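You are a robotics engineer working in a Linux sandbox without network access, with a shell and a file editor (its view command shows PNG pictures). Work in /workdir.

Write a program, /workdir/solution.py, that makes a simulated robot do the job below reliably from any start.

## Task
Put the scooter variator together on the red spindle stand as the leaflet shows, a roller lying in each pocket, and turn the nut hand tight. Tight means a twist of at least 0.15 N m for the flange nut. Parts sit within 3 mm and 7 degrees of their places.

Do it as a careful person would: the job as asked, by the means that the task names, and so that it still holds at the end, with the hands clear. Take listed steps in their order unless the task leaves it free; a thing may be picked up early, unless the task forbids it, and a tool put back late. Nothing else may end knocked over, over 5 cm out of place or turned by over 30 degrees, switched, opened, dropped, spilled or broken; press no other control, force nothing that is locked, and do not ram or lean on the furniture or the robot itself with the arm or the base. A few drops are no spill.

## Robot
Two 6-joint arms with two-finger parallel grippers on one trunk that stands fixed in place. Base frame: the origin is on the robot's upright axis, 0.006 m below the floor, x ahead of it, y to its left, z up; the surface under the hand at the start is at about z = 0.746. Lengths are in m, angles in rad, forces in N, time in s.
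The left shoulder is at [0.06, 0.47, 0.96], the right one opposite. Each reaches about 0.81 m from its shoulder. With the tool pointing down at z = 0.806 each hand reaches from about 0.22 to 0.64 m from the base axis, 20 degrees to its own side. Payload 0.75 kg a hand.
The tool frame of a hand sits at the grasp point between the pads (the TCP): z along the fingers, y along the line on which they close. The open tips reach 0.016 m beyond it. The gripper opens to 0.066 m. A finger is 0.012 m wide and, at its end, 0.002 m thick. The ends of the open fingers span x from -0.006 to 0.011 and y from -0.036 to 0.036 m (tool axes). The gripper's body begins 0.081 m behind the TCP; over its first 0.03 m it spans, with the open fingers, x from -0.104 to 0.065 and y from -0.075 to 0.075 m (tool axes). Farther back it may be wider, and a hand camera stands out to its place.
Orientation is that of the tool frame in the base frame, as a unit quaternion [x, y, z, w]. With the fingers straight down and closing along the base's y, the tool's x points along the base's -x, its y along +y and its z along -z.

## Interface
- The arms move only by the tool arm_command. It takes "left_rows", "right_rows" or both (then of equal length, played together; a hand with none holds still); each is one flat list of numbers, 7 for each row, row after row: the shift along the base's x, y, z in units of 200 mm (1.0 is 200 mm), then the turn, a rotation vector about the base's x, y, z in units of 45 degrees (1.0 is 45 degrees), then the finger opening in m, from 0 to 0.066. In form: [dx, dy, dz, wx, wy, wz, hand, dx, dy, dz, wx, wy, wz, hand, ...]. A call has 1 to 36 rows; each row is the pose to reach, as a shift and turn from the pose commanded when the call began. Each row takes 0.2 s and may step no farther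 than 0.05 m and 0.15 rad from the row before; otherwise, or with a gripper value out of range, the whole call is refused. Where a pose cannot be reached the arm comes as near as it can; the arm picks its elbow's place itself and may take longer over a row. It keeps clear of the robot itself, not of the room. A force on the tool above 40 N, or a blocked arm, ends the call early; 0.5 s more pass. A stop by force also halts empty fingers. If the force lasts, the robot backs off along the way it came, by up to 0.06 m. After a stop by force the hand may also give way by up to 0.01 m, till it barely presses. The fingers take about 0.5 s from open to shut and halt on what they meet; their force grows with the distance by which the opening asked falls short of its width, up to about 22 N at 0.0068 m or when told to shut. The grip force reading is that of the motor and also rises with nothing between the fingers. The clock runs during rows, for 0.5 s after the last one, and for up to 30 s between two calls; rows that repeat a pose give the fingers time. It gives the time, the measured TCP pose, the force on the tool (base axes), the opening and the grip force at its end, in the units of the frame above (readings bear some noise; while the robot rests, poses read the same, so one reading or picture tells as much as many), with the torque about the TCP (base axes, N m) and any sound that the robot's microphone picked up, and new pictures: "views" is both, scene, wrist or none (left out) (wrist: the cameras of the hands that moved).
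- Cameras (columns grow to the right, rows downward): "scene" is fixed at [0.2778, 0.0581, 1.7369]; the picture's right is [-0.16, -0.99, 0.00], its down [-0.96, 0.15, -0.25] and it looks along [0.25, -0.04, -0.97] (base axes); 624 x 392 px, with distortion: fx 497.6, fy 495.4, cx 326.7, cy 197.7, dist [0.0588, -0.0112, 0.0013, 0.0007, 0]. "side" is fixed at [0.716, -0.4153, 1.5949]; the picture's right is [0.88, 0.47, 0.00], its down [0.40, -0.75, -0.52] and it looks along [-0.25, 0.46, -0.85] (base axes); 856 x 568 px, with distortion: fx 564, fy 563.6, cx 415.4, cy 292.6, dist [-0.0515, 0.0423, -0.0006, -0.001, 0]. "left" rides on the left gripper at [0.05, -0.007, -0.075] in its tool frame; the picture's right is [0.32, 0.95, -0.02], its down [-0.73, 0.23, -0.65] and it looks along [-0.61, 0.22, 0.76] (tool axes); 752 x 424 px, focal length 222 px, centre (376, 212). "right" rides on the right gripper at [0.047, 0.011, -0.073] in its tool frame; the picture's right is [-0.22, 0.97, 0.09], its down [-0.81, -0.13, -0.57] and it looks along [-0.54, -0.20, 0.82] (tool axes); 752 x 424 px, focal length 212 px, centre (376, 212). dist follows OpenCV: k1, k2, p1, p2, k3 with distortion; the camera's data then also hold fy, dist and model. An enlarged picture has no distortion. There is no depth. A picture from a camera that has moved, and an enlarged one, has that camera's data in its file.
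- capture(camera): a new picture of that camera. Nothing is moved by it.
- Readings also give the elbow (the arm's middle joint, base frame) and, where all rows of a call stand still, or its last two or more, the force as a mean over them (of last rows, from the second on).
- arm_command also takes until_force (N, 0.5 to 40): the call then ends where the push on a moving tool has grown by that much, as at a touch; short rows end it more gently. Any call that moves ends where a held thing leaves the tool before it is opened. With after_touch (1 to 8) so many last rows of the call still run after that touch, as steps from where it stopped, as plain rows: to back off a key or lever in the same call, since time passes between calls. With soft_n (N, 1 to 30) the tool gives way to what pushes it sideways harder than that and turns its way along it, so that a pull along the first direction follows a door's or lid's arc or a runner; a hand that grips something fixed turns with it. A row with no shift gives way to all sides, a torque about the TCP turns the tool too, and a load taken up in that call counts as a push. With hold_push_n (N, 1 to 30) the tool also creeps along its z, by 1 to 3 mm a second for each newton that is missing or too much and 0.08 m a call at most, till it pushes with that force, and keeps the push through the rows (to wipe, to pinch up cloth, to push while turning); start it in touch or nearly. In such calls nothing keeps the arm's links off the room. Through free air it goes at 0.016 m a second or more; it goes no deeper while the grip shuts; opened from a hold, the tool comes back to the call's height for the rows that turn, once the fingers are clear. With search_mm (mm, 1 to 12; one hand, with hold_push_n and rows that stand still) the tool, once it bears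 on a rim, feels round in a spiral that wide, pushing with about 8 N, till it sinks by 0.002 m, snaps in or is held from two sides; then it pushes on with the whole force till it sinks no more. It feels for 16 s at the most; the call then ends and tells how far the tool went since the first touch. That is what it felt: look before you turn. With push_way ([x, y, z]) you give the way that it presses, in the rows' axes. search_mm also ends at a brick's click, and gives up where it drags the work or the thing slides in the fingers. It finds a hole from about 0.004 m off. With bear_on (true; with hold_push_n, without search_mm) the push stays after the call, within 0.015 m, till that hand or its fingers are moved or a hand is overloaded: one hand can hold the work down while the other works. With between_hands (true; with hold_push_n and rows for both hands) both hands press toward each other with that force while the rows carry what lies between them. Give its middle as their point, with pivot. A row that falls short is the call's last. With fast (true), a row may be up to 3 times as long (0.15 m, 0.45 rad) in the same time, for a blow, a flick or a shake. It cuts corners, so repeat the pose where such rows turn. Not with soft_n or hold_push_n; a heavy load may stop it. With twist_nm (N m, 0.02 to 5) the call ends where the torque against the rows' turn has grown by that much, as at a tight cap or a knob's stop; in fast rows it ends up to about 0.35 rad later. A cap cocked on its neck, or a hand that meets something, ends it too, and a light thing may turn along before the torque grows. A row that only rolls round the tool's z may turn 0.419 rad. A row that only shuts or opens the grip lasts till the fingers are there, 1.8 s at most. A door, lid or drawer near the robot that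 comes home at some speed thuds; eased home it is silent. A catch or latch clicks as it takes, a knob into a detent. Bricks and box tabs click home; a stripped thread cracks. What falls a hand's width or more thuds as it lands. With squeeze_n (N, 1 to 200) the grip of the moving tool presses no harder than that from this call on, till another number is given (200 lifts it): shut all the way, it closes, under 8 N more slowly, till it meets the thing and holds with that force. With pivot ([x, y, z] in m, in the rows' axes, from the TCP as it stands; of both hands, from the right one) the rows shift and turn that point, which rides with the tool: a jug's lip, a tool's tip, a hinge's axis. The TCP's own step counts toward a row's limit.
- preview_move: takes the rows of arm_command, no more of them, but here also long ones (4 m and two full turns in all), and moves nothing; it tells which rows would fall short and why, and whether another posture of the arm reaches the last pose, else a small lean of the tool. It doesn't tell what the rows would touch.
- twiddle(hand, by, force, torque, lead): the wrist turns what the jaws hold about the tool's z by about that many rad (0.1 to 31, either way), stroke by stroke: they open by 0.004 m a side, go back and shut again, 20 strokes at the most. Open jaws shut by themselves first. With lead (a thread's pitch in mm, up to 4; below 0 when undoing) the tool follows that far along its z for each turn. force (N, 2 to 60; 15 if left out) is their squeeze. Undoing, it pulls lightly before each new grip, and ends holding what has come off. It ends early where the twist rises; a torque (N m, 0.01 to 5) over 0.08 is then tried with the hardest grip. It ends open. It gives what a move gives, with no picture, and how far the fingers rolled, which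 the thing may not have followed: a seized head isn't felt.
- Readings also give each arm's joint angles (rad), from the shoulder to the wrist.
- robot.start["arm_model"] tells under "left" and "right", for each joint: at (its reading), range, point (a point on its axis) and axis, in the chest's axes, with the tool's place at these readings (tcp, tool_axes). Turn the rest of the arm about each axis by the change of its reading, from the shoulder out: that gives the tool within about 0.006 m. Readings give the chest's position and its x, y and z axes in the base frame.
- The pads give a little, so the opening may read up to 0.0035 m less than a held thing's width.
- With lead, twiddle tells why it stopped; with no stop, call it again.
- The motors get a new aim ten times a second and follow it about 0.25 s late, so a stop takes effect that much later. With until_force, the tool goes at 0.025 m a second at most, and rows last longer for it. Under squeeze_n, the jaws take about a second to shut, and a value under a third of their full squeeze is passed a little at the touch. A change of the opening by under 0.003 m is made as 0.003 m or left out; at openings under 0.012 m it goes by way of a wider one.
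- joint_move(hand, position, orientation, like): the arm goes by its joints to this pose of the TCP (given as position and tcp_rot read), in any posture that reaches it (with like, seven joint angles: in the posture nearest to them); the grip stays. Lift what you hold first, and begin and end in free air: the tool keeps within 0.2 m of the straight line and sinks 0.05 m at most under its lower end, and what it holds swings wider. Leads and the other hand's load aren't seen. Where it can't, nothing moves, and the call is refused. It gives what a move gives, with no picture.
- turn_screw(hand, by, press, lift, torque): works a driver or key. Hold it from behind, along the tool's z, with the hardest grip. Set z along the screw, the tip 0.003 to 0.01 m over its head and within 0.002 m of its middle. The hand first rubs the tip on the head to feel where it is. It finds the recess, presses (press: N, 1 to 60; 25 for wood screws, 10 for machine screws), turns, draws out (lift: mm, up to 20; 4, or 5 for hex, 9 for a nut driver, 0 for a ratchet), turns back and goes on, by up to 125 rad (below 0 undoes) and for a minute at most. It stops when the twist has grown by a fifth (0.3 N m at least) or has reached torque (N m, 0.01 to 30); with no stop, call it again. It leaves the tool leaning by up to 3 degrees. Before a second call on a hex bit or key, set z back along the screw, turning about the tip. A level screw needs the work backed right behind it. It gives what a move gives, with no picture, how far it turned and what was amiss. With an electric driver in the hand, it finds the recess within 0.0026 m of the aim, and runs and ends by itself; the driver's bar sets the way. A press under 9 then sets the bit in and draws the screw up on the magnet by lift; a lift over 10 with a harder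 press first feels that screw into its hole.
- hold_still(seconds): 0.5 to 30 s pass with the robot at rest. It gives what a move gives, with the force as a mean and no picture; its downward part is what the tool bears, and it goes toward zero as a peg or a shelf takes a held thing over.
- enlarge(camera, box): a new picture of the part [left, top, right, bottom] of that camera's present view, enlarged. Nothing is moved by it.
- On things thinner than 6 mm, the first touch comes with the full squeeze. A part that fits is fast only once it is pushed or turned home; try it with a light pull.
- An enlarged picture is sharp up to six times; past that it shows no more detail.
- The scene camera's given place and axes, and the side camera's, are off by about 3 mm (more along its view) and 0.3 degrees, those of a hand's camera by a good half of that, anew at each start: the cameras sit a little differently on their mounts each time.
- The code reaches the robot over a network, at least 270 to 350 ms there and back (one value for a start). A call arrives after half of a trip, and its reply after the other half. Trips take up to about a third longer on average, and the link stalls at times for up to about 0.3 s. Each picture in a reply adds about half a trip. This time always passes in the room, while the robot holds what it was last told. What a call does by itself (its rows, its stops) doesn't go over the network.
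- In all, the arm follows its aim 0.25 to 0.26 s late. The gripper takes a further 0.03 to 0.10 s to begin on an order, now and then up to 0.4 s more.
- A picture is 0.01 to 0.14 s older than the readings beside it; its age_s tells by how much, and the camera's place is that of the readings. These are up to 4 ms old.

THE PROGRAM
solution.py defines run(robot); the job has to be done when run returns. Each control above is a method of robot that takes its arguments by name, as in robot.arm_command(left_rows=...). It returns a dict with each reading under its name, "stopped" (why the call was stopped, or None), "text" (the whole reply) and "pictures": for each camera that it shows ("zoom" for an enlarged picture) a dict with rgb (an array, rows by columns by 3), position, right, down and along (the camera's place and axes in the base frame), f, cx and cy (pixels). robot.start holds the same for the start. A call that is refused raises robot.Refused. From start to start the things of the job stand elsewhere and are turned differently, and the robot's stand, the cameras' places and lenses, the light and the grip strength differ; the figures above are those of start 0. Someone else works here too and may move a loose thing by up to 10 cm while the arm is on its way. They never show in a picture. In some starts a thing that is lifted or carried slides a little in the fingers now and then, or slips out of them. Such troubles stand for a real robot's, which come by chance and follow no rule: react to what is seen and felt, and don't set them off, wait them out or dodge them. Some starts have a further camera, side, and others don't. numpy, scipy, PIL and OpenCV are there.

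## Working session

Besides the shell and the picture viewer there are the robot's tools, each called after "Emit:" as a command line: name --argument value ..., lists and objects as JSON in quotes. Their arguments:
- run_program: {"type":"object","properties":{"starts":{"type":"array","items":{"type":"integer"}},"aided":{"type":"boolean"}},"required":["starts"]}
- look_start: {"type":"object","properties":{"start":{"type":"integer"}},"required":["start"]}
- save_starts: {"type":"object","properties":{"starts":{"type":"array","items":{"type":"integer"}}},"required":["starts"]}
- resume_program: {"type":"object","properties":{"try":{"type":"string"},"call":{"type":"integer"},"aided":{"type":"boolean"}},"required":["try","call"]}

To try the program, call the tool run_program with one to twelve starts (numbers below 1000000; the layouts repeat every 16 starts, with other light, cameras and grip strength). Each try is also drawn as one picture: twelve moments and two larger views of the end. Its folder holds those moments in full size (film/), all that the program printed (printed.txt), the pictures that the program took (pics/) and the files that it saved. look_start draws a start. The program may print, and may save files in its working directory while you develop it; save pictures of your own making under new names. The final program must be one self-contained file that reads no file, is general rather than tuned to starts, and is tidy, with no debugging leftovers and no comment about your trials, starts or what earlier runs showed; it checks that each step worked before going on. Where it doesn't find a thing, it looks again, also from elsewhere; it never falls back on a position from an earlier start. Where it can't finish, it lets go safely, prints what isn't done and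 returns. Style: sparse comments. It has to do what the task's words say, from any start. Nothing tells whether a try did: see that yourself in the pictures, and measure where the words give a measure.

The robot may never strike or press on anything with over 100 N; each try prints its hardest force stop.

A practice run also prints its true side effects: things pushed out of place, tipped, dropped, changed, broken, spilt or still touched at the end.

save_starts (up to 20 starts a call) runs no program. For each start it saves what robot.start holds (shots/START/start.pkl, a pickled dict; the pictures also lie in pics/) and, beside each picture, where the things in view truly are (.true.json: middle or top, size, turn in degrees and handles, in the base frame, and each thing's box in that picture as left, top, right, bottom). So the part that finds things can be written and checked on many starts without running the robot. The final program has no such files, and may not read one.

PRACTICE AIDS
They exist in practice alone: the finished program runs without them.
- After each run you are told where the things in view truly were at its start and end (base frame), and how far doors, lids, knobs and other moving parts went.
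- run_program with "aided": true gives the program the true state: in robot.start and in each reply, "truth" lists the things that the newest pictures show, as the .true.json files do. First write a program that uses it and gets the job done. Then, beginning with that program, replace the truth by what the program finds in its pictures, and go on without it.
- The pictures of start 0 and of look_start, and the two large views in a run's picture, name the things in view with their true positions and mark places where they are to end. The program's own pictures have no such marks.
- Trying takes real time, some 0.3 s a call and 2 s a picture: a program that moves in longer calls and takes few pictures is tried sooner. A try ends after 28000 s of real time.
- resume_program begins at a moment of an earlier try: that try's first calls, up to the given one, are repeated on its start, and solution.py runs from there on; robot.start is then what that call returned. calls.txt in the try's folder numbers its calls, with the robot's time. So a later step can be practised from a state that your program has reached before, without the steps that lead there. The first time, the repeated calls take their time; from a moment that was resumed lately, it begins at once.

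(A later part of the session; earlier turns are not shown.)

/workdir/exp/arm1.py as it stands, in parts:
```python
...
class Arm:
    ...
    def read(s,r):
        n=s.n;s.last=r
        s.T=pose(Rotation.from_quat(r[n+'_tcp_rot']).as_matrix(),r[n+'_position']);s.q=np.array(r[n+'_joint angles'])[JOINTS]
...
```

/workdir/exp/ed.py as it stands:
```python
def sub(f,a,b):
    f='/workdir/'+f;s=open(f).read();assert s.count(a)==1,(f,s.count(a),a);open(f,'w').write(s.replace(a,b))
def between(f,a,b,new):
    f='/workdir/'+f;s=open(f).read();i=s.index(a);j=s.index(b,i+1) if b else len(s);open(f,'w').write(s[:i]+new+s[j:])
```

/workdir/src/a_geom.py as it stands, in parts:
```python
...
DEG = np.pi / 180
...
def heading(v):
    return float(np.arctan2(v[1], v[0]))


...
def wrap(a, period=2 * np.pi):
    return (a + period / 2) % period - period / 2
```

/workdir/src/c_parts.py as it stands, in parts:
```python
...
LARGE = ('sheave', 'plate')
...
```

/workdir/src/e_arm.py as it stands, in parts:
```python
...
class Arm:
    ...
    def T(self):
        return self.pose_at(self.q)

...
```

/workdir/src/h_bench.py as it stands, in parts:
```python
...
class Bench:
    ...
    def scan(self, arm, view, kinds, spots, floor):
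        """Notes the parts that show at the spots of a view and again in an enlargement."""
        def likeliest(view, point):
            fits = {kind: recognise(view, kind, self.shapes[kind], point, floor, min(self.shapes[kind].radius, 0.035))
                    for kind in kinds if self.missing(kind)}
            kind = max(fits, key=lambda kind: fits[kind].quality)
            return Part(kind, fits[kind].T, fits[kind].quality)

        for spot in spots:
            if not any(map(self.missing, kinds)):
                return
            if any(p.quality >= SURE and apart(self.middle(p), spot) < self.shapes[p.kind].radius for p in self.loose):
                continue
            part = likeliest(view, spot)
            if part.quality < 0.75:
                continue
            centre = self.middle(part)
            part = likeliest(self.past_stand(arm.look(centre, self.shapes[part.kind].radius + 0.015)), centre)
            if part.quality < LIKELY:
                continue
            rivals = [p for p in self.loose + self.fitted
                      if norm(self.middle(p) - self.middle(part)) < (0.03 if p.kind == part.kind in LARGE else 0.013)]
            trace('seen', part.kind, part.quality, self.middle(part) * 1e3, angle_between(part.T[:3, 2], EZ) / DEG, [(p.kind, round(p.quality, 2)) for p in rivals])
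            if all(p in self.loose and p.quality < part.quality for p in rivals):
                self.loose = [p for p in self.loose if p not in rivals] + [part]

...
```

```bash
        view = self.past_stand(arm.look(apply(rough.T, shape.centre), shape.radius * 0.85 + 0.008))
        turn = wrap(heading(rough.T[:3, 0]) - heading(home[:3, 0]), 120 * DEG)
        fit = locate(view, shape, [rough.T, home @ spun(turn)], 0.002, stiffness([MM / 2, MM / 2, 3 * MM], 3 * DEG))
        turn = wrap(heading(fit.T[:3, 0]) - heading(home[:3, 0]), 120 * DEG)
        trace('RESULT', kind, fit.score, fit.closure, gap(home, fit.T)[:3] * 1e3, angle_between(fit.T[:3, 2], EZ) / DEG, turn / DEG)
        if fit.score < 0.5:
            return
        if (norm(gap(home, fit.T)[:3]) > 3 * MM or angle_between(fit.T[:3, 2], EZ) > 7 * DEG
                or kind == 'plate' and abs(turn) > 2 * DEG or kind == 'nut' and not self.tight):
            self.loose.append(Part(kind, fit.T))
            return
        if kind == 'sheave':
            self.spin += turn
        elif kind in ('plate', 'nut'):
            seat = seat @ spun(turn)
        self.fitted.append(Part(kind, self.axle @ seat, seat=seat))

    def check_pockets(self, arm, view):
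        """A pocket is filled where blue shows just as a roller at its bottom would; other blue is looked into."""
        blue = coloured_like('roller', cv2.blur(view.rgb, (3, 3)).reshape(-1, 3).astype(float)).reshape(view.h, view.w)
        back = np.array([9 * toward(a * DEG) + z * EZ for a in range(-50, 51, 10) for z in range(-5, 6)]) * self.k
        for angle in range(30, 360, 60):
            seat = self.pocket(angle, 25.6, 90)
            trace('pocket', angle, colour_share(view, 'roller', apply(self.axle @ seat, back)))
            if colour_share(view, 'roller', apply(self.axle @ seat, back)) > 0.6:
                self.fitted.append(Part('roller', self.axle @ seat, seat=seat))
                blue &= ~silhouette(view, apply(self.axle @ seat, self.shapes['roller'].points), 1.5 * MM)
        level = self.table + 55 * self.k
        _, _, stats, centres = cv2.connectedComponentsWithStats(blue.astype(np.uint8))
        for area, uv in zip(stats[1:, cv2.CC_STAT_AREA], centres[1:]):
            point = view.on_level(uv, level)
            if area > (4.5 * MM * view.f / view.depth(point)) ** 2 and apart(point, self.stand[:3, 3]) < 0.06:
                trace('stray', area, point * 1e3)
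                self.check_stray(arm, point)

    def check_stray(self, arm, point):
        view = self.past_stand(arm.look(point, 0.03))
        fit = max((recognise(view, 'roller', self.shapes['roller'], point, self.table + level * self.k, 0.008)
                   for level in (33, 46)), key=lambda fit: fit.support)
        if fit.score < 0.5 or any(norm(gap(fit.T, p.T)[:3]) < 0.01 for p in self.lying_about('roller')):
            return
        under = [p for p in self.on_stand('roller') if apart(fit.T[:3, 3], p.T[:3, 3]) < 0.008]
        if not any(norm(gap(fit.T, p.T)[:3]) < 0.004 for p in under):
            self.fitted = [p for p in self.fitted if p not in under]
            self.loose.append(Part('roller', fit.T))
'''
bench=bench.replace('''        self.loose, self.fitted, self.tour = [], [], []
''','''        self.loose, self.fitted, self.tour, self.tight = [], [], [], False
''').replace("self.calibrated = [], [], []","self.calibrated, self.misfit = [], [], [], 0.0").replace('''    def seats(self, kind):''','''    def pocket(self, angle, radius, flip):
        return spun(angle * DEG, LEVEL['roller'] * self.k) @ pose(rot(EZ * flip * DEG) @ rot(-EY * 90 * DEG), EX * radius * self.k)

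    def seats(self, kind):''').replace('''[spun(a * DEG, level) @ pose(rot(EZ * flip * DEG) @ rot(-EY * 90 * DEG), EX * 28 * self.k)
                     for a in''','''[self.pocket(a, 28, flip) for a in''').replace('''class Part:''','''def cheapest(options, surcharge, name):
    """The option (cost, ...) whose cost is least with a surcharge that is only worked out where it matters."""
    best, least = None, 8.0
    for cost, *option in sorted(options, key=lambda option: option[0]):
        if cost >= least:
            break
        cost += surcharge(*option)
        if cost < least:
            best, least = option, cost
    if best is None:
        raise Trouble(f'the arm cannot get at the {name}')
    trace('cheapest', name, least)
    return best


class Part:''')
open('src/h_bench.py','w').write(bench)

job='''

# ---------------------------------------------------------------- the job

ROLL = 2.7   # the wrist's turn to either side for a stroke on the nut


class Job(Bench):
    def __init__(self, robot):
        super().__init__(robot)
        self.target = self.held = self.lost_at = None
        self.tried = []

    # ------------------------------------------------------------ choosing a grip

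'''+cut('    def grips','    def seats')+cut('    def strain','    def obstacles').replace("2.7 * (kind","ROLL * (kind")+'''    def obstacles(self, but):
        things = [('stand', self.stand)] + [(p.kind, p.T) for p in self.loose + self.fitted if p is not but]
        return np.vstack([PLINTH + EZ * self.table] + [apply(T, self.shapes[kind].points[::3]) for kind, T in things])

'''+cut('    def crowding','    def plan_grasp')+'''    def plan_grasp(self, arm, part):
        """The tool's pose for a grasp, the width there, and whether the part can go straight to its seat."""
        def surcharge(T, width, direct):
            if not arm.reaches(T):
                return np.inf
            seating = min(self.best_seat(arm, kind, self.levelled(kind, inv(T) @ part.T))[0], 2) if direct else 0
            return seating + 150 * self.crowding(T, hands[width], obstacles)

'''+cut('        kind, options = part.kind, []','                options.append((cost, T, width')+'''                cost += 0.3 * sum((y @ before) ** 8 for before in self.tried)
                options.append((cost, T, width * self.k, direct))
        hands = {width: hand_shape(width + 0.01) for width in {option[2] for option in options}}
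        obstacles = self.obstacles(part)
        T, width, direct = cheapest(options, surcharge, kind)
        trace('grasp', kind, angle_between(T[:3, 2], -EZ) / DEG, arm.joints_for(T), direct, self.crowding(T, hands[width], obstacles))
        return T, width, direct

'''+cut('    def levelled','    def spot')+'''    def pick(self, arm, part):
        """Takes hold of a part. Tells whether it can go to its seat as it is held."""
        T = self.plan_grasp(arm, part)[0]
        arm.swing(arm.within_reach(shifted(T, -T[:3, 2] * 0.045 + 0.04 * EZ), 0.012))
        arm.line(shifted(T, -T[:3, 2] * 0.035))
        self.spot(arm, part)
'''+cut('        again, width, direct = self.plan_grasp','        arm.line(shifted(T, -T[:3, 2] * 0.016), 0.006)')+'''        self.tried.append(T[:3, 1])
        arm.line(shifted(T, -T[:3, 2] * 0.016), 0.006)
        arm.settle(shifted(T, -T[:3, 2] * 0.016), 2 * MM, 4 * MM, 2 * DEG, 6)
        arm.line(shifted(T, -T[:3, 2] * 0.001), 0.004)
        self.pinch(arm, part, T, width)
        self.tried.pop()
        self.loose.remove(part)
        if self.entered(part.kind, part.T) is None:
            away = EZ * 2 if apart(self.middle(part), self.stand[:3, 3]) < 0.06 else EZ - arm.T[:3, 2]
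            arm.line(shifted(arm.T, away * 0.012), 0.005)
            self.check_hold(arm, part)
        return direct

    def pinch(self, arm, part, T, width):
        arm.settle(T, (0.6 if part.kind == 'nut' else 1.2) * MM, 1.2 * MM, 1.2 * DEG, 8)
        part.hold = inv(arm.T) @ part.T
        arm.jaws(0)
        trace('shut', arm.opening * 1e3, width * 1e3, arm.reply[arm.side + '_grip_force'], gap(T, arm.T)[:3] * 1e3, arm.reply[arm.side + '_force'])
        if abs(arm.opening - width) > 0.003:
            raise Trouble(f'the grip missed the {part.kind}')
        self.held, arm.grip = part, arm.opening

'''+cut('    def check_hold','    def carry').replace('''        view = arm.look(apply(arm.T @ before, shape.centre), shape.radius * 0.85 + 0.008)
        view.blockers.append((self.assembly(), self.axle))
''','''        view = self.past_stand(arm.look(apply(arm.T @ before, shape.centre), shape.radius * 0.85 + 0.008))
''')+'''    def carry(self, arm, part, T):
        """Takes the held part to a tool pose, no higher than the things on the way call for."""
        shape, obstacles = self.shapes[part.kind], self.obstacles(part)
        hang = max(A[2, 3] - apply(A @ part.hold, shape.points)[:, 2].min() for A in (arm.T, T))
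        unknown = 0.06 if any(self.missing(kind) for kind in ('boss',) + LARGE if kind != part.kind) else 0.025
        short = shifted(T, np.r_[unit(arm.T[:2, 3] - T[:2, 3]) * (0.09 + shape.radius), 0])
        for stop in (short, T)[apart(arm.T[:3, 3], T[:3, 3]) < 0.11 + shape.radius:]:
            way = np.linspace(arm.T[:2, 3], stop[:2, 3], 20)
            near = cdist(obstacles[:, :2], way).min(1) < shape.radius + 0.025
            height = obstacles[near, 2].max(initial=self.table + unknown) + hang + 0.015
            if stop is short:
                stop[2, 3] = height
            self.travel(arm, arm.within_reach(stop, 0.012), height - self.table, 0.018)

    def set_down(self, arm, part, room=0.04):
        """Puts the held part on the table within easy reach, as nearly upright as the grip allows."""
        def surcharge(T, _):
            return 150 * self.crowding(T, hand, obstacles) if arm.reaches(T) else np.inf

        kind, shape = part.kind, self.shapes[part.kind]
        obstacles, hand = self.obstacles(part), hand_shape(arm.opening + 0.012)
        spots = [np.array([x - shape.radius, arm.sign * y, self.table]) for x in (0.33, 0.3) for y in (0.15, 0.19, 0.23, 0.28)]
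        cramped = [20 * max(0, shape.radius + room - cdist(obstacles[:, :2], [spot[:2]]).min()) for spot in spots]
        ups = [rot(EZ * a * DEG) @ up for up in RESTS[kind] for a in range(0, 360, 60 if kind == 'nut' and up[0] else 360)]
        options = []
        for up, lean, yaw in product(ups, (0,) if kind in LARGE else (0, -6, 6, -12, 12), range(0, 360, 15)):
            R = rot(EZ * yaw * DEG) @ upright(up)
            held = R @ rot(part.hold[1, :3] * lean * DEG)
            for spot, cost in zip(spots, cramped):
                rest, leaning = (pose(A, spot - A @ shape.centre * [1, 1, 0] - EZ * (shape.points @ A[2]).min()) for A in (R, held))
                T = leaning @ inv(part.hold)
                if T[2, 2] < -0.55:
                    options.append((cost + 2 * angle_between(up, ups[0]) + 0.03 * abs(lean) + self.strain(arm, T), T, rest))
        T, rest = cheapest(options, surcharge, 'table')
        trace('set down', angle_between(T[:3, 2], -EZ) / DEG, arm.joints_for(T), rest[2, :3], rest[:3, 3] * 1e3, self.crowding(T, hand, obstacles))
        self.carry(arm, part, shifted(T, 0.018 * EZ))
        self.press(arm, T)
        part.T, part.quality, self.held = rest, SURE, None
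        self.loose.append(part)
        arm.jaws(arm.opening + 0.012)
        arm.line(shifted(arm.T, 0.02 * EZ - arm.T[:3, 2] * 0.03), 0.006)

'''+cut('    # ------------------------------------------------------------ placing','    def place')+'''    def poised(self, part, rise):
        """The tool's pose that has the held part so high above its seat."""
        return self.axle @ shifted(part.seat, EZ * rise * self.k) @ inv(part.hold)

    def rise(self, arm, part):
        return (arm.T[2, 3] - self.poised(part, 0)[2, 3]) / self.k

    def insert(self, arm, part, entry, end):
        """Lines the held part up just above an entry and lowers it through."""
        for attempt in range(4):
            if attempt or self.rise(arm, part) > entry + 8 and part.kind == 'piece':
                arm.line(self.poised(part, entry + 5), 0.004)
            self.check_hold(arm, part)
            self.check_stand(arm, (self.shapes[part.kind], arm.T @ part.hold), doubt=(1 if part.kind in LARGE else 3) * MM)
            aside = toward(attempt * 2.6) * 0.8 * MM * (attempt > 1)
            height = entry + 3 if attempt else min(entry + 3, self.rise(arm, part) + 1)
            arm.settle(shifted(self.poised(part, height), aside), 0.5 * MM, 1.8 * MM)
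            trace('entry', entry, gap(self.poised(part, height), arm.T) * 1e3, arm.reply[arm.side + '_force'])
            if self.press(arm, shifted(self.poised(part, end), aside)) < 2 * MM:
                return
            self.check_hold(arm, part)
            if self.rise(arm, part) < end + 2:
                return
        raise Trouble(f'the {part.kind} does not go in')

    def place(self, arm, part):
        kind, entries, before = part.kind, ENTRIES[part.kind], len(self.fitted)
        part.seat = self.entered(kind, part.T)
        if part.seat is None:
            part.seat = self.best_seat(arm, kind, part.hold)[1]
            self.carry(arm, part, self.poised(part, entries[0] + 12))
        ends = [rise + 3 for rise in entries[1:]] + [{'roller': 5, 'nut': 7}.get(kind, 0)]
        for entry, end in zip(entries, ends):
            if not end or self.rise(arm, part) > end + 1:
                self.insert(arm, part, entry, end)
        if kind == 'nut':
            self.tighten(arm, part)
        self.let_go(arm)
        self.take_stock(arm, kind)
        if len(self.fitted) <= before:
            raise Trouble(f'the {kind} does not sit in its place')

    def let_go(self, arm):
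        self.held = None
        arm.jaws(arm.opening + 0.008)
        arm.line(arm.within_reach(shifted(arm.T, EZ * 0.028), 0.008), 0.005)

    def tighten(self, arm, part):
        """Screws the held nut down, stroke by stroke, until it stands up to the twist."""
        for _ in range(14):
            arm.line(shifted(arm.T, -EZ * max(0.0015, (self.rise(arm, part) - 4) * self.k)), learn=False)
            try:
                arm.roll(max(arm.q[5] + ROLL - 0.2, 0), PITCH, twist_nm=0.08)
                trace('stroke', self.rise(arm, part), arm.twist, arm.reply[arm.side + '_force'])
            except Stopped as stop:
                if 'torque' not in str(stop):
                    raise
                self.tight = self.pull_tight(arm)
                if self.tight:
                    return
            self.regrip(arm, part)
        raise Trouble('the nut does not get tight')

    def pull_tight(self, arm):
        twists = []
        while len(twists) < 16 and arm.q[5] > -ROLL - 0.2 and arm.opening < arm.grip + MM:
            arm.roll(0.06)
            twists.append(arm.twist)
            if len(twists) >= 3 and not 0.1 < np.mean(twists[-3:]) < 0.3:
                break
        trace('twists', np.round(twists, 2).tolist(), arm.opening, arm.grip)
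        return len(twists) >= 3 and np.mean(twists[-3:]) > 0.22

    def regrip(self, arm, part):
        """Opens, turns the wrist back and takes the nut by its flats again."""
        shape, T = self.shapes['nut'], arm.T @ part.hold
        arm.jaws(0.03)
        arm.roll(arm.q[5] - ROLL + 0.15)
        view = self.past_stand(arm.look(apply(T, shape.centre), 0.02))
        guesses = [pose(rot(EZ * a * DEG), T[:3, 3]) for a in range(0, 60, 10)]
        self.note_part(arm, part, locate(view, shape, guesses, 0.006, stiffness(0.003, [DEG, DEG, 8 * DEG])))
        self.note_stand(pose(self.axle[:3, :3], np.r_[part.T[:2, 3], self.stand[2, 3]]))
        yaw = heading(-arm.T[:3, 0]) - 0.2
        R = attitude(yaw + wrap(heading(part.T[:3, 0]) - yaw, 60 * DEG))
        part.T = pose(rot(EZ * heading(part.T[:3, 0])), part.T[:3, 3])
        self.pinch(arm, part, pose(R, part.T[:3, 3] + EZ * (PINCH['nut'][2] * self.k + TIP[2])), WIDTH['nut'] * self.k)

    # ------------------------------------------------------------ the course of the work

    def wake(self):
        for arm in self.arms:
            arm.sync()
            self.park(arm)
        for arm in self.arms:
            for bearing in (30, 45, 15):
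                arm.jaws(0.035)
                if arm.find_mount():
                    break
                self.overlook(self.switch(arm), self.tiles(arm, [bearing], [0.4])[0], 1)
        self.find_stand(self.arm)

    def get_bearings(self):
        """Calibrates each arm on the stand and looks its side of the table over."""
        while len(self.calibrated) < len(self.arms):
            self.fetch_stand()
            arm = self.switch(next(arm for arm in [self.arm] + self.arms if arm not in self.calibrated))
            for distance, turn, tilt in ((0.16, 0, 0), (0.1, -110, 0), (0.1, 110, 0), (0.12, 0, 25), (0.085, 0, 0)):
                self.sight_stand(arm, distance, turn * DEG, tilt * DEG)
                self.expect_stand_at_hand()
            for point in self.tiles(arm, (42, 17), (0.35, 0.47, 0.59, 0.71)):
                self.survey(arm, point)
            self.calibrated.append(arm)
        self.plan_tour(np.array([0.55, 0.2 * self.arm.sign]))

    def expect_stand_at_hand(self):
        if apart(self.stand[:3, 3], WORK_PLACE) > 0.035:
            raise Trouble('the stand has been moved')

    def build(self, count):
        """Fits parts in the leaflet's order until so many are in place."""
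        while len(self.fitted) < count:
            self.fetch_stand()
            part = self.find(self.undone()[0])
            trace('=====', part.kind, part.quality)
            arm = self.arm_for(self.middle(part))
            if self.witness is not arm:
                self.visit_stand(arm)
                self.expect_stand_at_hand()
            self.target = part
            self.take(arm, part)
            self.place(arm, part)
            self.target, self.tried = None, []

    def take(self, arm, part):
        """Gets a grip with which the part can be fitted, putting it down and taking it anew if need be."""
        for _ in range(4):
            self.inspect(arm, part)
            if self.pick(arm, part):
                return
            self.set_down(arm, part)
        raise Trouble(f'the {part.kind} cannot be got into a fitting grip')

    def free_hand(self):
        """Puts down what the working hand holds, or leaves it on its way to the seat, and draws back."""
        arm, part = self.arm, self.held
        if arm.aim is None:
            return
        arm.trim = np.zeros(6)
        if part and arm.holding and self.entered(part.kind, arm.T @ part.hold) is None:
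            self.check_hold(arm, part)
            self.set_down(arm, part, 0.12)
        else:
            if self.target in self.loose:
                self.loose.remove(self.target)
                self.lost_at = self.middle(self.target) if self.target.quality >= SURE else None
            elif self.target:
                self.lost_at = arm.T[:3, 3]
            self.target = None
            self.let_go(arm)
        self.target = None

    def recover(self):
        """After a setback, sees anew how things stand."""
        self.free_hand()
        kind = self.undone()[0]
        self.take_stock(self.arm, kind)
        if self.lost_at is not None and self.missing(kind):
            self.plan_tour(self.lost_at)
            self.survey(self.arm, np.r_[self.lost_at[:2], self.table], 0.12)
        self.lost_at = None

    def persist(self, step, remedy, tries):
        for attempt in range(tries):
            try:
                if attempt:
                    remedy()
                return step()
            except (Trouble, self.robot.Refused, np.linalg.LinAlgError) as trouble:
                setback = str(trouble)
                trace('SETBACK', setback)
        raise Defeat(setback)

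    def work(self):
        self.persist(self.wake, self.free_hand, 4)
        self.persist(self.get_bearings, self.free_hand, 6)
        for count in range(sum(COUNTS.values())):
            trace(save(self, str(count)))
            self.persist(partial(self.build, count + 1), self.recover, 14)

    def withdraw(self):
        """Lets go safely and takes the hands away."""
        for step in [self.free_hand] * bool(self.undone()) + [lambda: self.park(self.arm)]:
            with suppress(Defeat):
                self.persist(step, lambda: self.let_go(self.arm), 3)


def run(robot):
    job = Job(robot)
    try:
        job.work()
        print('The variator is together and its nut is tight.')
    except Defeat as reason:
        print(f'Stopped, because {reason}. Not done: {", ".join(job.undone())}.')
    finally:
        job.withdraw()
'''
import os;os.remove('src/h_job.py');open('src/i_job.py','w').write(job)
sub('src/a_geom.py','import cv2\n','from contextlib import suppress\nfrom functools import partial\nfrom itertools import product\n\nimport cv2\n')
E
cat > exp/dbg.py <<'E'


# ---------------------------------------------------------------- development only
import pickle,time,traceback,os,resource,io,base64,zlib
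np.set_printoptions(precision=1,suppress=True,linewidth=200)
TR=open('trace.txt','w');NP=[0];NC=[0];JOB=[None];QUIET=[0];SET=[]
def trace(*a):
    if a==(None,):return
    if a[0]=='SETBACK':SET.append('%d:%s'%(NC[0],a[1][:60]))
    print('%d'%NC[0],*[('%.4g'%x if isinstance(x,float) else x) for x in a],file=TR,flush=True)
def overlay(view,items,text):
    im=np.ascontiguousarray(view.rgb[...,::-1])
    for S,T in items:
        if T is None:continue
        X,D=view.shown(S,T)
        if not len(X):continue
        _,uv,n=view.outline(X,D,T);off,cl=view.nearest_edges(uv,n,1.5)
        for u,o,c in zip(uv,off,cl):cv2.circle(im,tuple(np.rint(u*16).astype(int).tolist()),16,(0,255,0) if c>.3 and abs(o)<1.5 else (0,0,255),-1,cv2.LINE_AA,4)
    NP[0]+=1;text='%d %s'%(NC[0],text)
    cv2.putText(im,text,(5,24),0,.8,(0,0,0),5);cv2.putText(im,text,(5,24),0,.8,(0,255,255),2)
    cv2.imwrite('o%04d_%03d.jpg'%(NC[0],NP[0]),im,[cv2.IMWRITE_JPEG_QUALITY,80])
def kind_of(S):return next((k for k,v in JOB[0].shapes.items() if v is S),'group')
_locate=locate;_recognise=recognise;_note_part=Bench.note_part;_scan=Bench.scan;_init=Job.__init__
def locate(view,shape,guesses,*a,**k):
    f=_locate(view,shape,guesses,*a,**k)
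    if not QUIET[0]:
        g=gap(guesses[len(guesses)//2],f.T)
        trace('  locate',kind_of(shape),'%.2f %.2f'%(f.score,f.closure),f.count,f.T[:3,3]*1e3,'d',g[:3]*1e3,g[3:]/DEG)
        overlay(view,[(shape,f.T)],'%s %.2f'%(kind_of(shape),f.score))
    return f
def recognise(view,kind,shape,*a):
    QUIET[0]+=1;f=_recognise(view,kind,shape,*a);QUIET[0]-=1
    if not QUIET[0]:
        trace('  recognise',kind,'%.2f %.2f'%(f.score,f.closure),f.count,*([] if f.T is None else [f.T[:3,3]*1e3,angle_between(f.T[:3,2],EZ)/DEG]))
        overlay(view,[(shape,f.T)],'%s %.2f'%(kind,f.score))
    return f
def scan(*a):
    QUIET[0]+=1
    try:return _scan(*a)
    finally:QUIET[0]-=1
def init(self,r):JOB[0]=self;_init(self,r)
Bench.scan=scan;Job.__init__=init
class Spy:
    def __init__(s,r):s.r=r;s.start=r.start;s.Refused=r.Refused;s.time=0
    def __getattr__(s,n):
        def call(**k):
            try:r=getattr(s.r,n)(**k)
            except s.Refused as e:trace('REFUSED',n,e);raise
            NC[0]+=1;s.time=r.get('time',s.time)
            extra=[l for l in r['text'].split('\n') if not l.startswith(('time','left_','right_','chest','left joints','right joints','truth'))]
            if extra and n not in('enlarge','capture'):trace('   >',n,' | '.join(extra)[:400])
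            return r
        return call
class Pk(pickle.Pickler):
    def persistent_id(s,o):
        if isinstance(o,Spy):return 'robot'
        if isinstance(o,type) and globals().get(o.__name__) is o and o in(Job,Arm,Chain,Part):return o.__name__
def save(job,name):
    shapes,job.shapes=job.shapes,None
    pics={s:{k:v for k,v in job.robot.start['pictures'][s].items() if k!='rgb'} for s in('left','right')}
    for a in job.arms:a.reply={k:v for k,v in a.reply.items() if k!='pictures'}
    Pk(open('state_%04d_%s.pkl'%(NC[0],name),'wb'),2).dump((job,pics));job.shapes=shapes
def load(robot,blob):
    class Un(pickle.Unpickler):
        def persistent_load(s,n):return robot if n=='robot' else globals()[n]
    job,pics=Un(io.BytesIO(zlib.decompress(base64.b64decode(blob)))).load();job.rescale(job.scale)
    robot.start=dict(robot.start);robot.start['pictures']={s:dict(v,rgb=np.zeros((424,752,3),np.uint8)) for s,v in pics.items()}
    return job
_run=run
def run(robot):
    t0=time.time();robot=Spy(robot)
    try:
        if 'STATE' in globals():
            NC[0]=CALL;job=JOB[0]=load(robot,STATE)
            if 'rest' in globals():rest(job)
            else:
                Job.wake=Job.get_bearings=lambda s:None
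                try:job.work()
                finally:job.withdraw()
        else:_run(robot)
        save(JOB[0],'end')
    except Exception:
        trace(traceback.format_exc());print(traceback.format_exc().strip().split('\n')[-1][-150:])
    print('calls %d sim %.0f real %.0f cpu %.0f'%(NC[0],robot.time,time.time()-t0,time.process_time()),len(SET),'setbacks')
E
cat > build.py <<'E'
import sys,glob,base64,zlib,re
# build.py final | dev [state.pkl] [extra]
s=''.join(open(f).read() for f in sorted(glob.glob('/workdir/src/*.py')))
if sys.argv[1]=='final':s=re.sub(r'(?m)^ *trace\(.*\n','',s)
else:
    s+=''.join(open('/workdir/exp/%s.py'%f).read() for f in['dbg']+[a for a in sys.argv[2:] if '/' not in a])
    for a in sys.argv[2:]:
        if '/' in a:
            f=sorted(glob.glob(a))[-1];c=int(f.split('state_')[1][:4]);print(f,c)
            s+='\nCALL=%d\nSTATE=%r\n'%(c,base64.b64encode(zlib.compress(open(f,'rb').read())).decode())
compile(s,'s','exec');open('/workdir/solution.py','w').write(s)
E
cat > exp/lint.py <<'E'
import ast,builtins,sys,re
s=open('/workdir/solution.py').read();t=ast.parse(s)
stores={n.id for n in ast.walk(t) if isinstance(n,ast.Name) and isinstance(n.ctx,ast.Store)}|{n.name for n in ast.walk(t) if isinstance(n,(ast.FunctionDef,ast.ClassDef,ast.ExceptHandler))}|{n.arg for n in ast.walk(t) if isinstance(n,ast.arg)}|{(a.asname or a.name) for n in ast.walk(t) if isinstance(n,(ast.Import,ast.ImportFrom)) for a in n.names}
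loads={n.id for n in ast.walk(t) if isinstance(n,ast.Name) and isinstance(n.ctx,ast.Load)}
print('undefined',loads-stores-set(dir(builtins)))
import symtable
top=symtable.symtable(s,'s','exec');G={x.get_name() for x in top.get_symbols() if x.is_assigned() or x.is_imported() or x.is_namespace()}
def walk(tb):
    for x in tb.get_symbols():
        if x.is_global() and x.get_name() not in G and not hasattr(builtins,x.get_name()):print('global?',tb.get_name(),x.get_name())
    for c in tb.get_children():walk(c)
walk(top)
A=[n for n in ast.walk(t) if isinstance(n,ast.Attribute)]
defs={n.attr for n in A if isinstance(n.ctx,ast.Store)}|stores
print('attrs',{n.attr for n in A if isinstance(n.value,ast.Name) and n.value.id in('self','arm','part','view','fit','job','shape')}-defs)
print('unused',{x for x in defs-loads-{n.attr for n in A if isinstance(n.ctx,ast.Load)} if x})
E
python3 build.py final && python3 exp/lint.py; wc solution.py; python3 build.py dev && python3 exp/lint.py
```

```text
undefined set()
attrs set()
unused {'run', '_'}
 1798 10762 85020 solution.py
undefined {'STATE', 'CALL'}
global? run CALL
global? run STATE
global? run rest
attrs set()
unused {'os', '_', 'resource', '__getattr__', 'persistent_load', 'persistent_id', '_note_part'}
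```

```bash
cd /workdir && python3 - <<'E'
exec(open('exp/ed.py').read())
sub('src/i_job.py','wrap(heading(part.T[:3, 0]) - yaw, 60 * DEG)','wrap(heading(part.T[:3, 1]) - yaw, 60 * DEG)')
sub('src/h_bench.py','(0.03 if p.kind == part.kind in LARGE else 0.013)]','(1.3 * self.shapes[p.kind].radius if p.kind == part.kind else 0.013)]')
E
python3 build.py dev
```

```text
(no output)
```

Emit:
run_program --starts '[14,15,2,19]'

```text
start 14: the program ran to its end; ended at 3377 s after 1742 calls; force stops 0; side effects: none; picture: runs/018_start14/film.png
truly, at the start (base frame, m): spindle stand middle [0.493, 0.07, 0.784], turned 158.0 degrees; drive boss middle [0.692, 0.318, 0.754], turned 87.0 degrees; sliding sheave middle [0.447, 0.404, 0.764], turned 25.0 degrees; blue roller middle [0.431, -0.093, 0.756], turned -97.0 degrees; blue roller middle [0.424, -0.152, 0.756], turned -97.0 degrees; blue roller middle [0.48, -0.099, 0.756], turned -97.0 degrees; blue roller middle [0.473, -0.158, 0.756], turned -97.0 degrees; blue roller middle [0.529, -0.105, 0.756], turned -97.0 degrees; blue roller middle [0.522, -0.164, 0.756], turned -97.0 degrees; ramp plate middle [0.584, 0.304, 0.755], turned 95.0 degrees; slide piece middle [0.463, -0.28, 0.742], turned 47.0 degrees; slide piece middle [0.577, -0.241, 0.745], turned 102.0 degrees; slide piece middle [0.384, -0.116, 0.755], turned -147.0 degrees; spacer middle [0.582, 0.374, 0.752], turned 156.0 degrees; flange nut middle [0.625, 0.371, 0.753], turned -83.0 degrees; roller board middle [0.472, -0.168, 0.743], turned -97.0 degrees
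truly, at the end (base frame, m): spindle stand middle [0.317, -0.004, 0.784], turned 154.0 degrees; drive boss middle [0.317, -0.004, 0.779], turned 32.0 degrees; sliding sheave middle [0.318, -0.004, 0.785], turned -33.0 degrees; blue roller middle [0.34, 0.007, 0.783], turned -153.0 degrees; blue roller middle [0.319, 0.02, 0.783], turned -93.0 degrees; blue roller middle [0.295, -0.015, 0.783], turned -153.0 degrees; blue roller middle [0.316, -0.029, 0.783], turned -93.0 degrees; blue roller middle [0.297, 0.01, 0.783], turned -33.0 degrees; blue roller middle [0.338, -0.018, 0.783], turned -35.0 degrees; ramp plate middle [0.317, -0.004, 0.801], turned 87.0 degrees; slide piece middle [0.288, -0.15, 0.742], turned -105.0 degrees; slide piece middle [0.577, -0.241, 0.745], turned 102.0 degrees; slide piece middle [0.297, -0.037, 0.795], turned -123.0 degrees; spacer middle [0.582, 0.374, 0.752], turned 156.0 degrees; flange nut middle [0.625, 0.371, 0.753], turned -83.0 degrees; yellow cloth middle [0.391, -0.455, 0.76], its own corners [[0.477, -0.522, 0.745], [0.462, -0.442, 0.739], [0.449, -0.361, 0.738], [0.306, -0.523, 0.738]], 24% lying open
Stopped, because the piece cannot be got into a fitting grip. Not done: piece, spacer, nut.
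calls 1742 sim 3377 real 4478 cpu 549 14 setbacks

start 15: the program ran to its end; ended at 3213 s after 946 calls; force stops 0; side effects: none; picture: runs/018_start15/film.png
truly, at the start (base frame, m): spindle stand middle [0.532, 0.127, 0.782], turned -56.0 degrees; drive boss middle [0.403, 0.271, 0.752], turned -103.0 degrees; sliding sheave middle [0.397, 0.412, 0.768], turned -91.0 degrees; blue roller middle [0.458, -0.059, 0.754], turned -75.0 degrees; blue roller middle [0.473, -0.115, 0.754], turned -75.0 degrees; blue roller middle [0.505, -0.046, 0.754], turned -75.0 degrees; blue roller middle [0.52, -0.103, 0.754], turned -75.0 degrees; blue roller middle [0.553, -0.033, 0.754], turned -75.0 degrees; blue roller middle [0.568, -0.09, 0.754], turned 105.0 degrees; ramp plate middle [0.536, 0.422, 0.753], turned -153.0 degrees; slide piece middle [0.668, -0.156, 0.744], turned 35.0 degrees; slide piece middle [0.58, -0.131, 0.753], turned -75.0 degrees; slide piece middle [0.479, -0.151, 0.753], turned -13.0 degrees; spacer middle [0.547, 0.3, 0.749], turned -164.0 degrees; flange nut middle [0.64, 0.35, 0.75], turned 37.0 degrees; roller board middle [0.523, -0.112, 0.741], turned -75.0 degrees
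truly, at the end (base frame, m): spindle stand middle [0.319, 0.004, 0.782], turned -41.0 degrees; drive boss middle [0.319, 0.004, 0.777], turned -131.0 degrees; sliding sheave middle [0.319, 0.004, 0.783], turned -150.0 degrees; blue roller middle [0.34, 0.016, 0.781], turned -150.0 degrees; blue roller middle [0.297, -0.008, 0.781], turned -150.0 degrees; blue roller middle [0.319, 0.028, 0.781], turned -90.0 degrees; blue roller middle [0.319, -0.021, 0.781], turned -90.0 degrees; blue roller middle [0.297, 0.016, 0.781], turned -30.0 degrees; blue roller middle [0.34, -0.009, 0.781], turned 149.0 degrees; ramp plate middle [0.319, 0.003, 0.799], turned -150.0 degrees; slide piece middle [0.668, -0.156, 0.744], turned 35.0 degrees; slide piece middle [0.3, -0.03, 0.793], turned -120.0 degrees; slide piece middle [0.299, 0.037, 0.793], turned 120.0 degrees; spacer middle [0.547, 0.3, 0.749], turned -164.0 degrees; flange nut middle [0.64, 0.35, 0.75], turned 37.0 degrees; yellow cloth middle [0.509, -0.405, 0.758], its own corners [[0.607, -0.452, 0.743], [0.575, -0.377, 0.737], [0.546, -0.301, 0.736], [0.44, -0.489, 0.736]], 24% lying open
Stopped, because a piece is nowhere to be found. Not done: piece, spacer, nut.
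calls 946 sim 3213 real 5111 cpu 1777 6 setbacks

start 2: the program ran to its end; ended at 2268 s after 1122 calls; force stops 0; side effects: none; picture: runs/018_start2/film.png
truly, at the start (base frame, m): spindle stand middle [0.534, -0.03, 0.787], turned -85.0 degrees; drive boss middle [0.564, 0.153, 0.766], turned -92.0 degrees; sliding sheave middle [0.496, 0.275, 0.772], turned 115.0 degrees; blue roller middle [0.501, -0.168, 0.758], turned -104.0 degrees; blue roller middle [0.486, -0.226, 0.758], turned -104.0 degrees; blue roller middle [0.55, -0.18, 0.758], turned -104.0 degrees; blue roller middle [0.535, -0.238, 0.758], turned -104.0 degrees; blue roller middle [0.598, -0.193, 0.758], turned -104.0 degrees; blue roller middle [0.583, -0.251, 0.758], turned -104.0 degrees; ramp plate middle [0.673, 0.264, 0.757], turned -94.0 degrees; slide piece middle [0.557, -0.339, 0.757], turned 31.0 degrees; slide piece middle [0.539, -0.347, 0.757], turned 1.0 degrees; slide piece middle [0.569, -0.302, 0.757], turned 44.0 degrees; spacer middle [0.665, 0.16, 0.753], turned 34.0 degrees; flange nut middle [0.647, 0.122, 0.755], turned 49.0 degrees; roller board middle [0.532, -0.248, 0.745], turned -104.0 degrees
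truly, at the end (base frame, m): spindle stand middle [0.311, 0.005, 0.787], turned -91.0 degrees; drive boss middle [0.311, 0.005, 0.782], turned -120.0 degrees; sliding sheave middle [0.311, 0.005, 0.788], turned 23.0 degrees; blue roller middle [0.314, 0.03, 0.786], turned -97.0 degrees; blue roller middle [0.308, -0.02, 0.786], turned -97.0 degrees; blue roller middle [0.334, 0.015, 0.786], turned -157.0 degrees; blue roller middle [0.288, -0.005, 0.786], turned -157.0 degrees; blue roller middle [0.291, 0.021, 0.786], turned -37.0 degrees; blue roller middle [0.563, -0.21, 0.756], turned -121.0 degrees; ramp plate middle [0.673, 0.264, 0.757], turned -94.0 degrees; slide piece middle [0.557, -0.339, 0.757], turned 31.0 degrees; slide piece middle [0.539, -0.347, 0.757], turned 1.0 degrees; slide piece middle [0.569, -0.301, 0.757], turned 43.0 degrees; spacer middle [0.665, 0.16, 0.753], turned 34.0 degrees; flange nut middle [0.647, 0.122, 0.755], turned 49.0 degrees; yellow cloth middle [0.464, -0.554, 0.762], its own corners [[0.553, -0.616, 0.747], [0.534, -0.537, 0.741], [0.517, -0.458, 0.74], [0.383, -0.627, 0.74]], 24% lying open
Stopped, because a roller is nowhere to be found. Not done: roller, plate, piece, spacer, nut.
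calls 1122 sim 2268 real 3186 cpu 742 12 setbacks

start 19: the program ran to its end; ended at 1505 s after 721 calls; force stops 0; side effects: none; picture: runs/018_start19/film.png
truly, at the start (base frame, m): spindle stand middle [0.513, 0.083, 0.779], turned -177.0 degrees; drive boss middle [0.634, 0.226, 0.759], turned -8.0 degrees; sliding sheave middle [0.458, 0.371, 0.765], turned 40.0 degrees; blue roller middle [0.496, -0.104, 0.751], turned 70.0 degrees; blue roller middle [0.463, -0.136, 0.751], turned 86.0 degrees; blue roller middle [0.528, -0.095, 0.751], turned -105.0 degrees; blue roller middle [0.531, -0.174, 0.751], turned -91.0 degrees; blue roller middle [0.591, -0.138, 0.751], turned 85.0 degrees; blue roller middle [0.564, -0.157, 0.751], turned -126.0 degrees; ramp plate middle [0.645, 0.375, 0.749], turned -150.0 degrees; slide piece middle [0.558, -0.279, 0.75], turned 162.0 degrees; slide piece middle [0.454, -0.188, 0.75], turned -12.0 degrees; slide piece middle [0.455, -0.069, 0.75], turned -57.0 degrees; spacer middle [0.449, 0.271, 0.747], turned -14.0 degrees; flange nut middle [0.537, 0.237, 0.748], turned -7.0 degrees; sheave board middle [0.539, 0.294, 0.738], turned -102.0 degrees
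truly, at the end (base frame, m): spindle stand middle [0.33, 0.008, 0.779], turned 175.0 degrees; drive boss middle [0.331, 0.008, 0.774], turned -63.0 degrees; sliding sheave middle [0.331, 0.008, 0.78], turned -42.0 degrees; blue roller middle [0.308, 0.0, 0.778], turned 18.0 degrees; blue roller middle [0.336, 0.032, 0.778], turned 78.0 degrees; blue roller middle [0.354, 0.016, 0.778], turned -162.0 degrees; blue roller middle [0.325, -0.016, 0.778], turned -102.0 degrees; blue roller middle [0.349, -0.008, 0.778], turned 138.0 degrees; blue roller middle [0.312, 0.024, 0.778], turned -42.0 degrees; ramp plate middle [0.33, 0.008, 0.795], turned -163.0 degrees; slide piece middle [0.368, 0.0, 0.79], turned -13.0 degrees; slide piece middle [0.319, 0.044, 0.79], turned 107.0 degrees; slide piece middle [0.305, -0.02, 0.79], turned -132.0 degrees; spacer middle [0.331, 0.008, 0.807], turned -45.0 degrees; flange nut middle [0.33, 0.008, 0.817], turned 132.0 degrees; yellow cloth middle [0.471, -0.48, 0.756], its own corners [[0.565, -0.535, 0.741], [0.54, -0.458, 0.735], [0.517, -0.379, 0.734], [0.396, -0.558, 0.734]], 24% lying open
The variator is together and its nut is tight.
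calls 721 sim 1504 real 2463 cpu 270 0 setbacks
```

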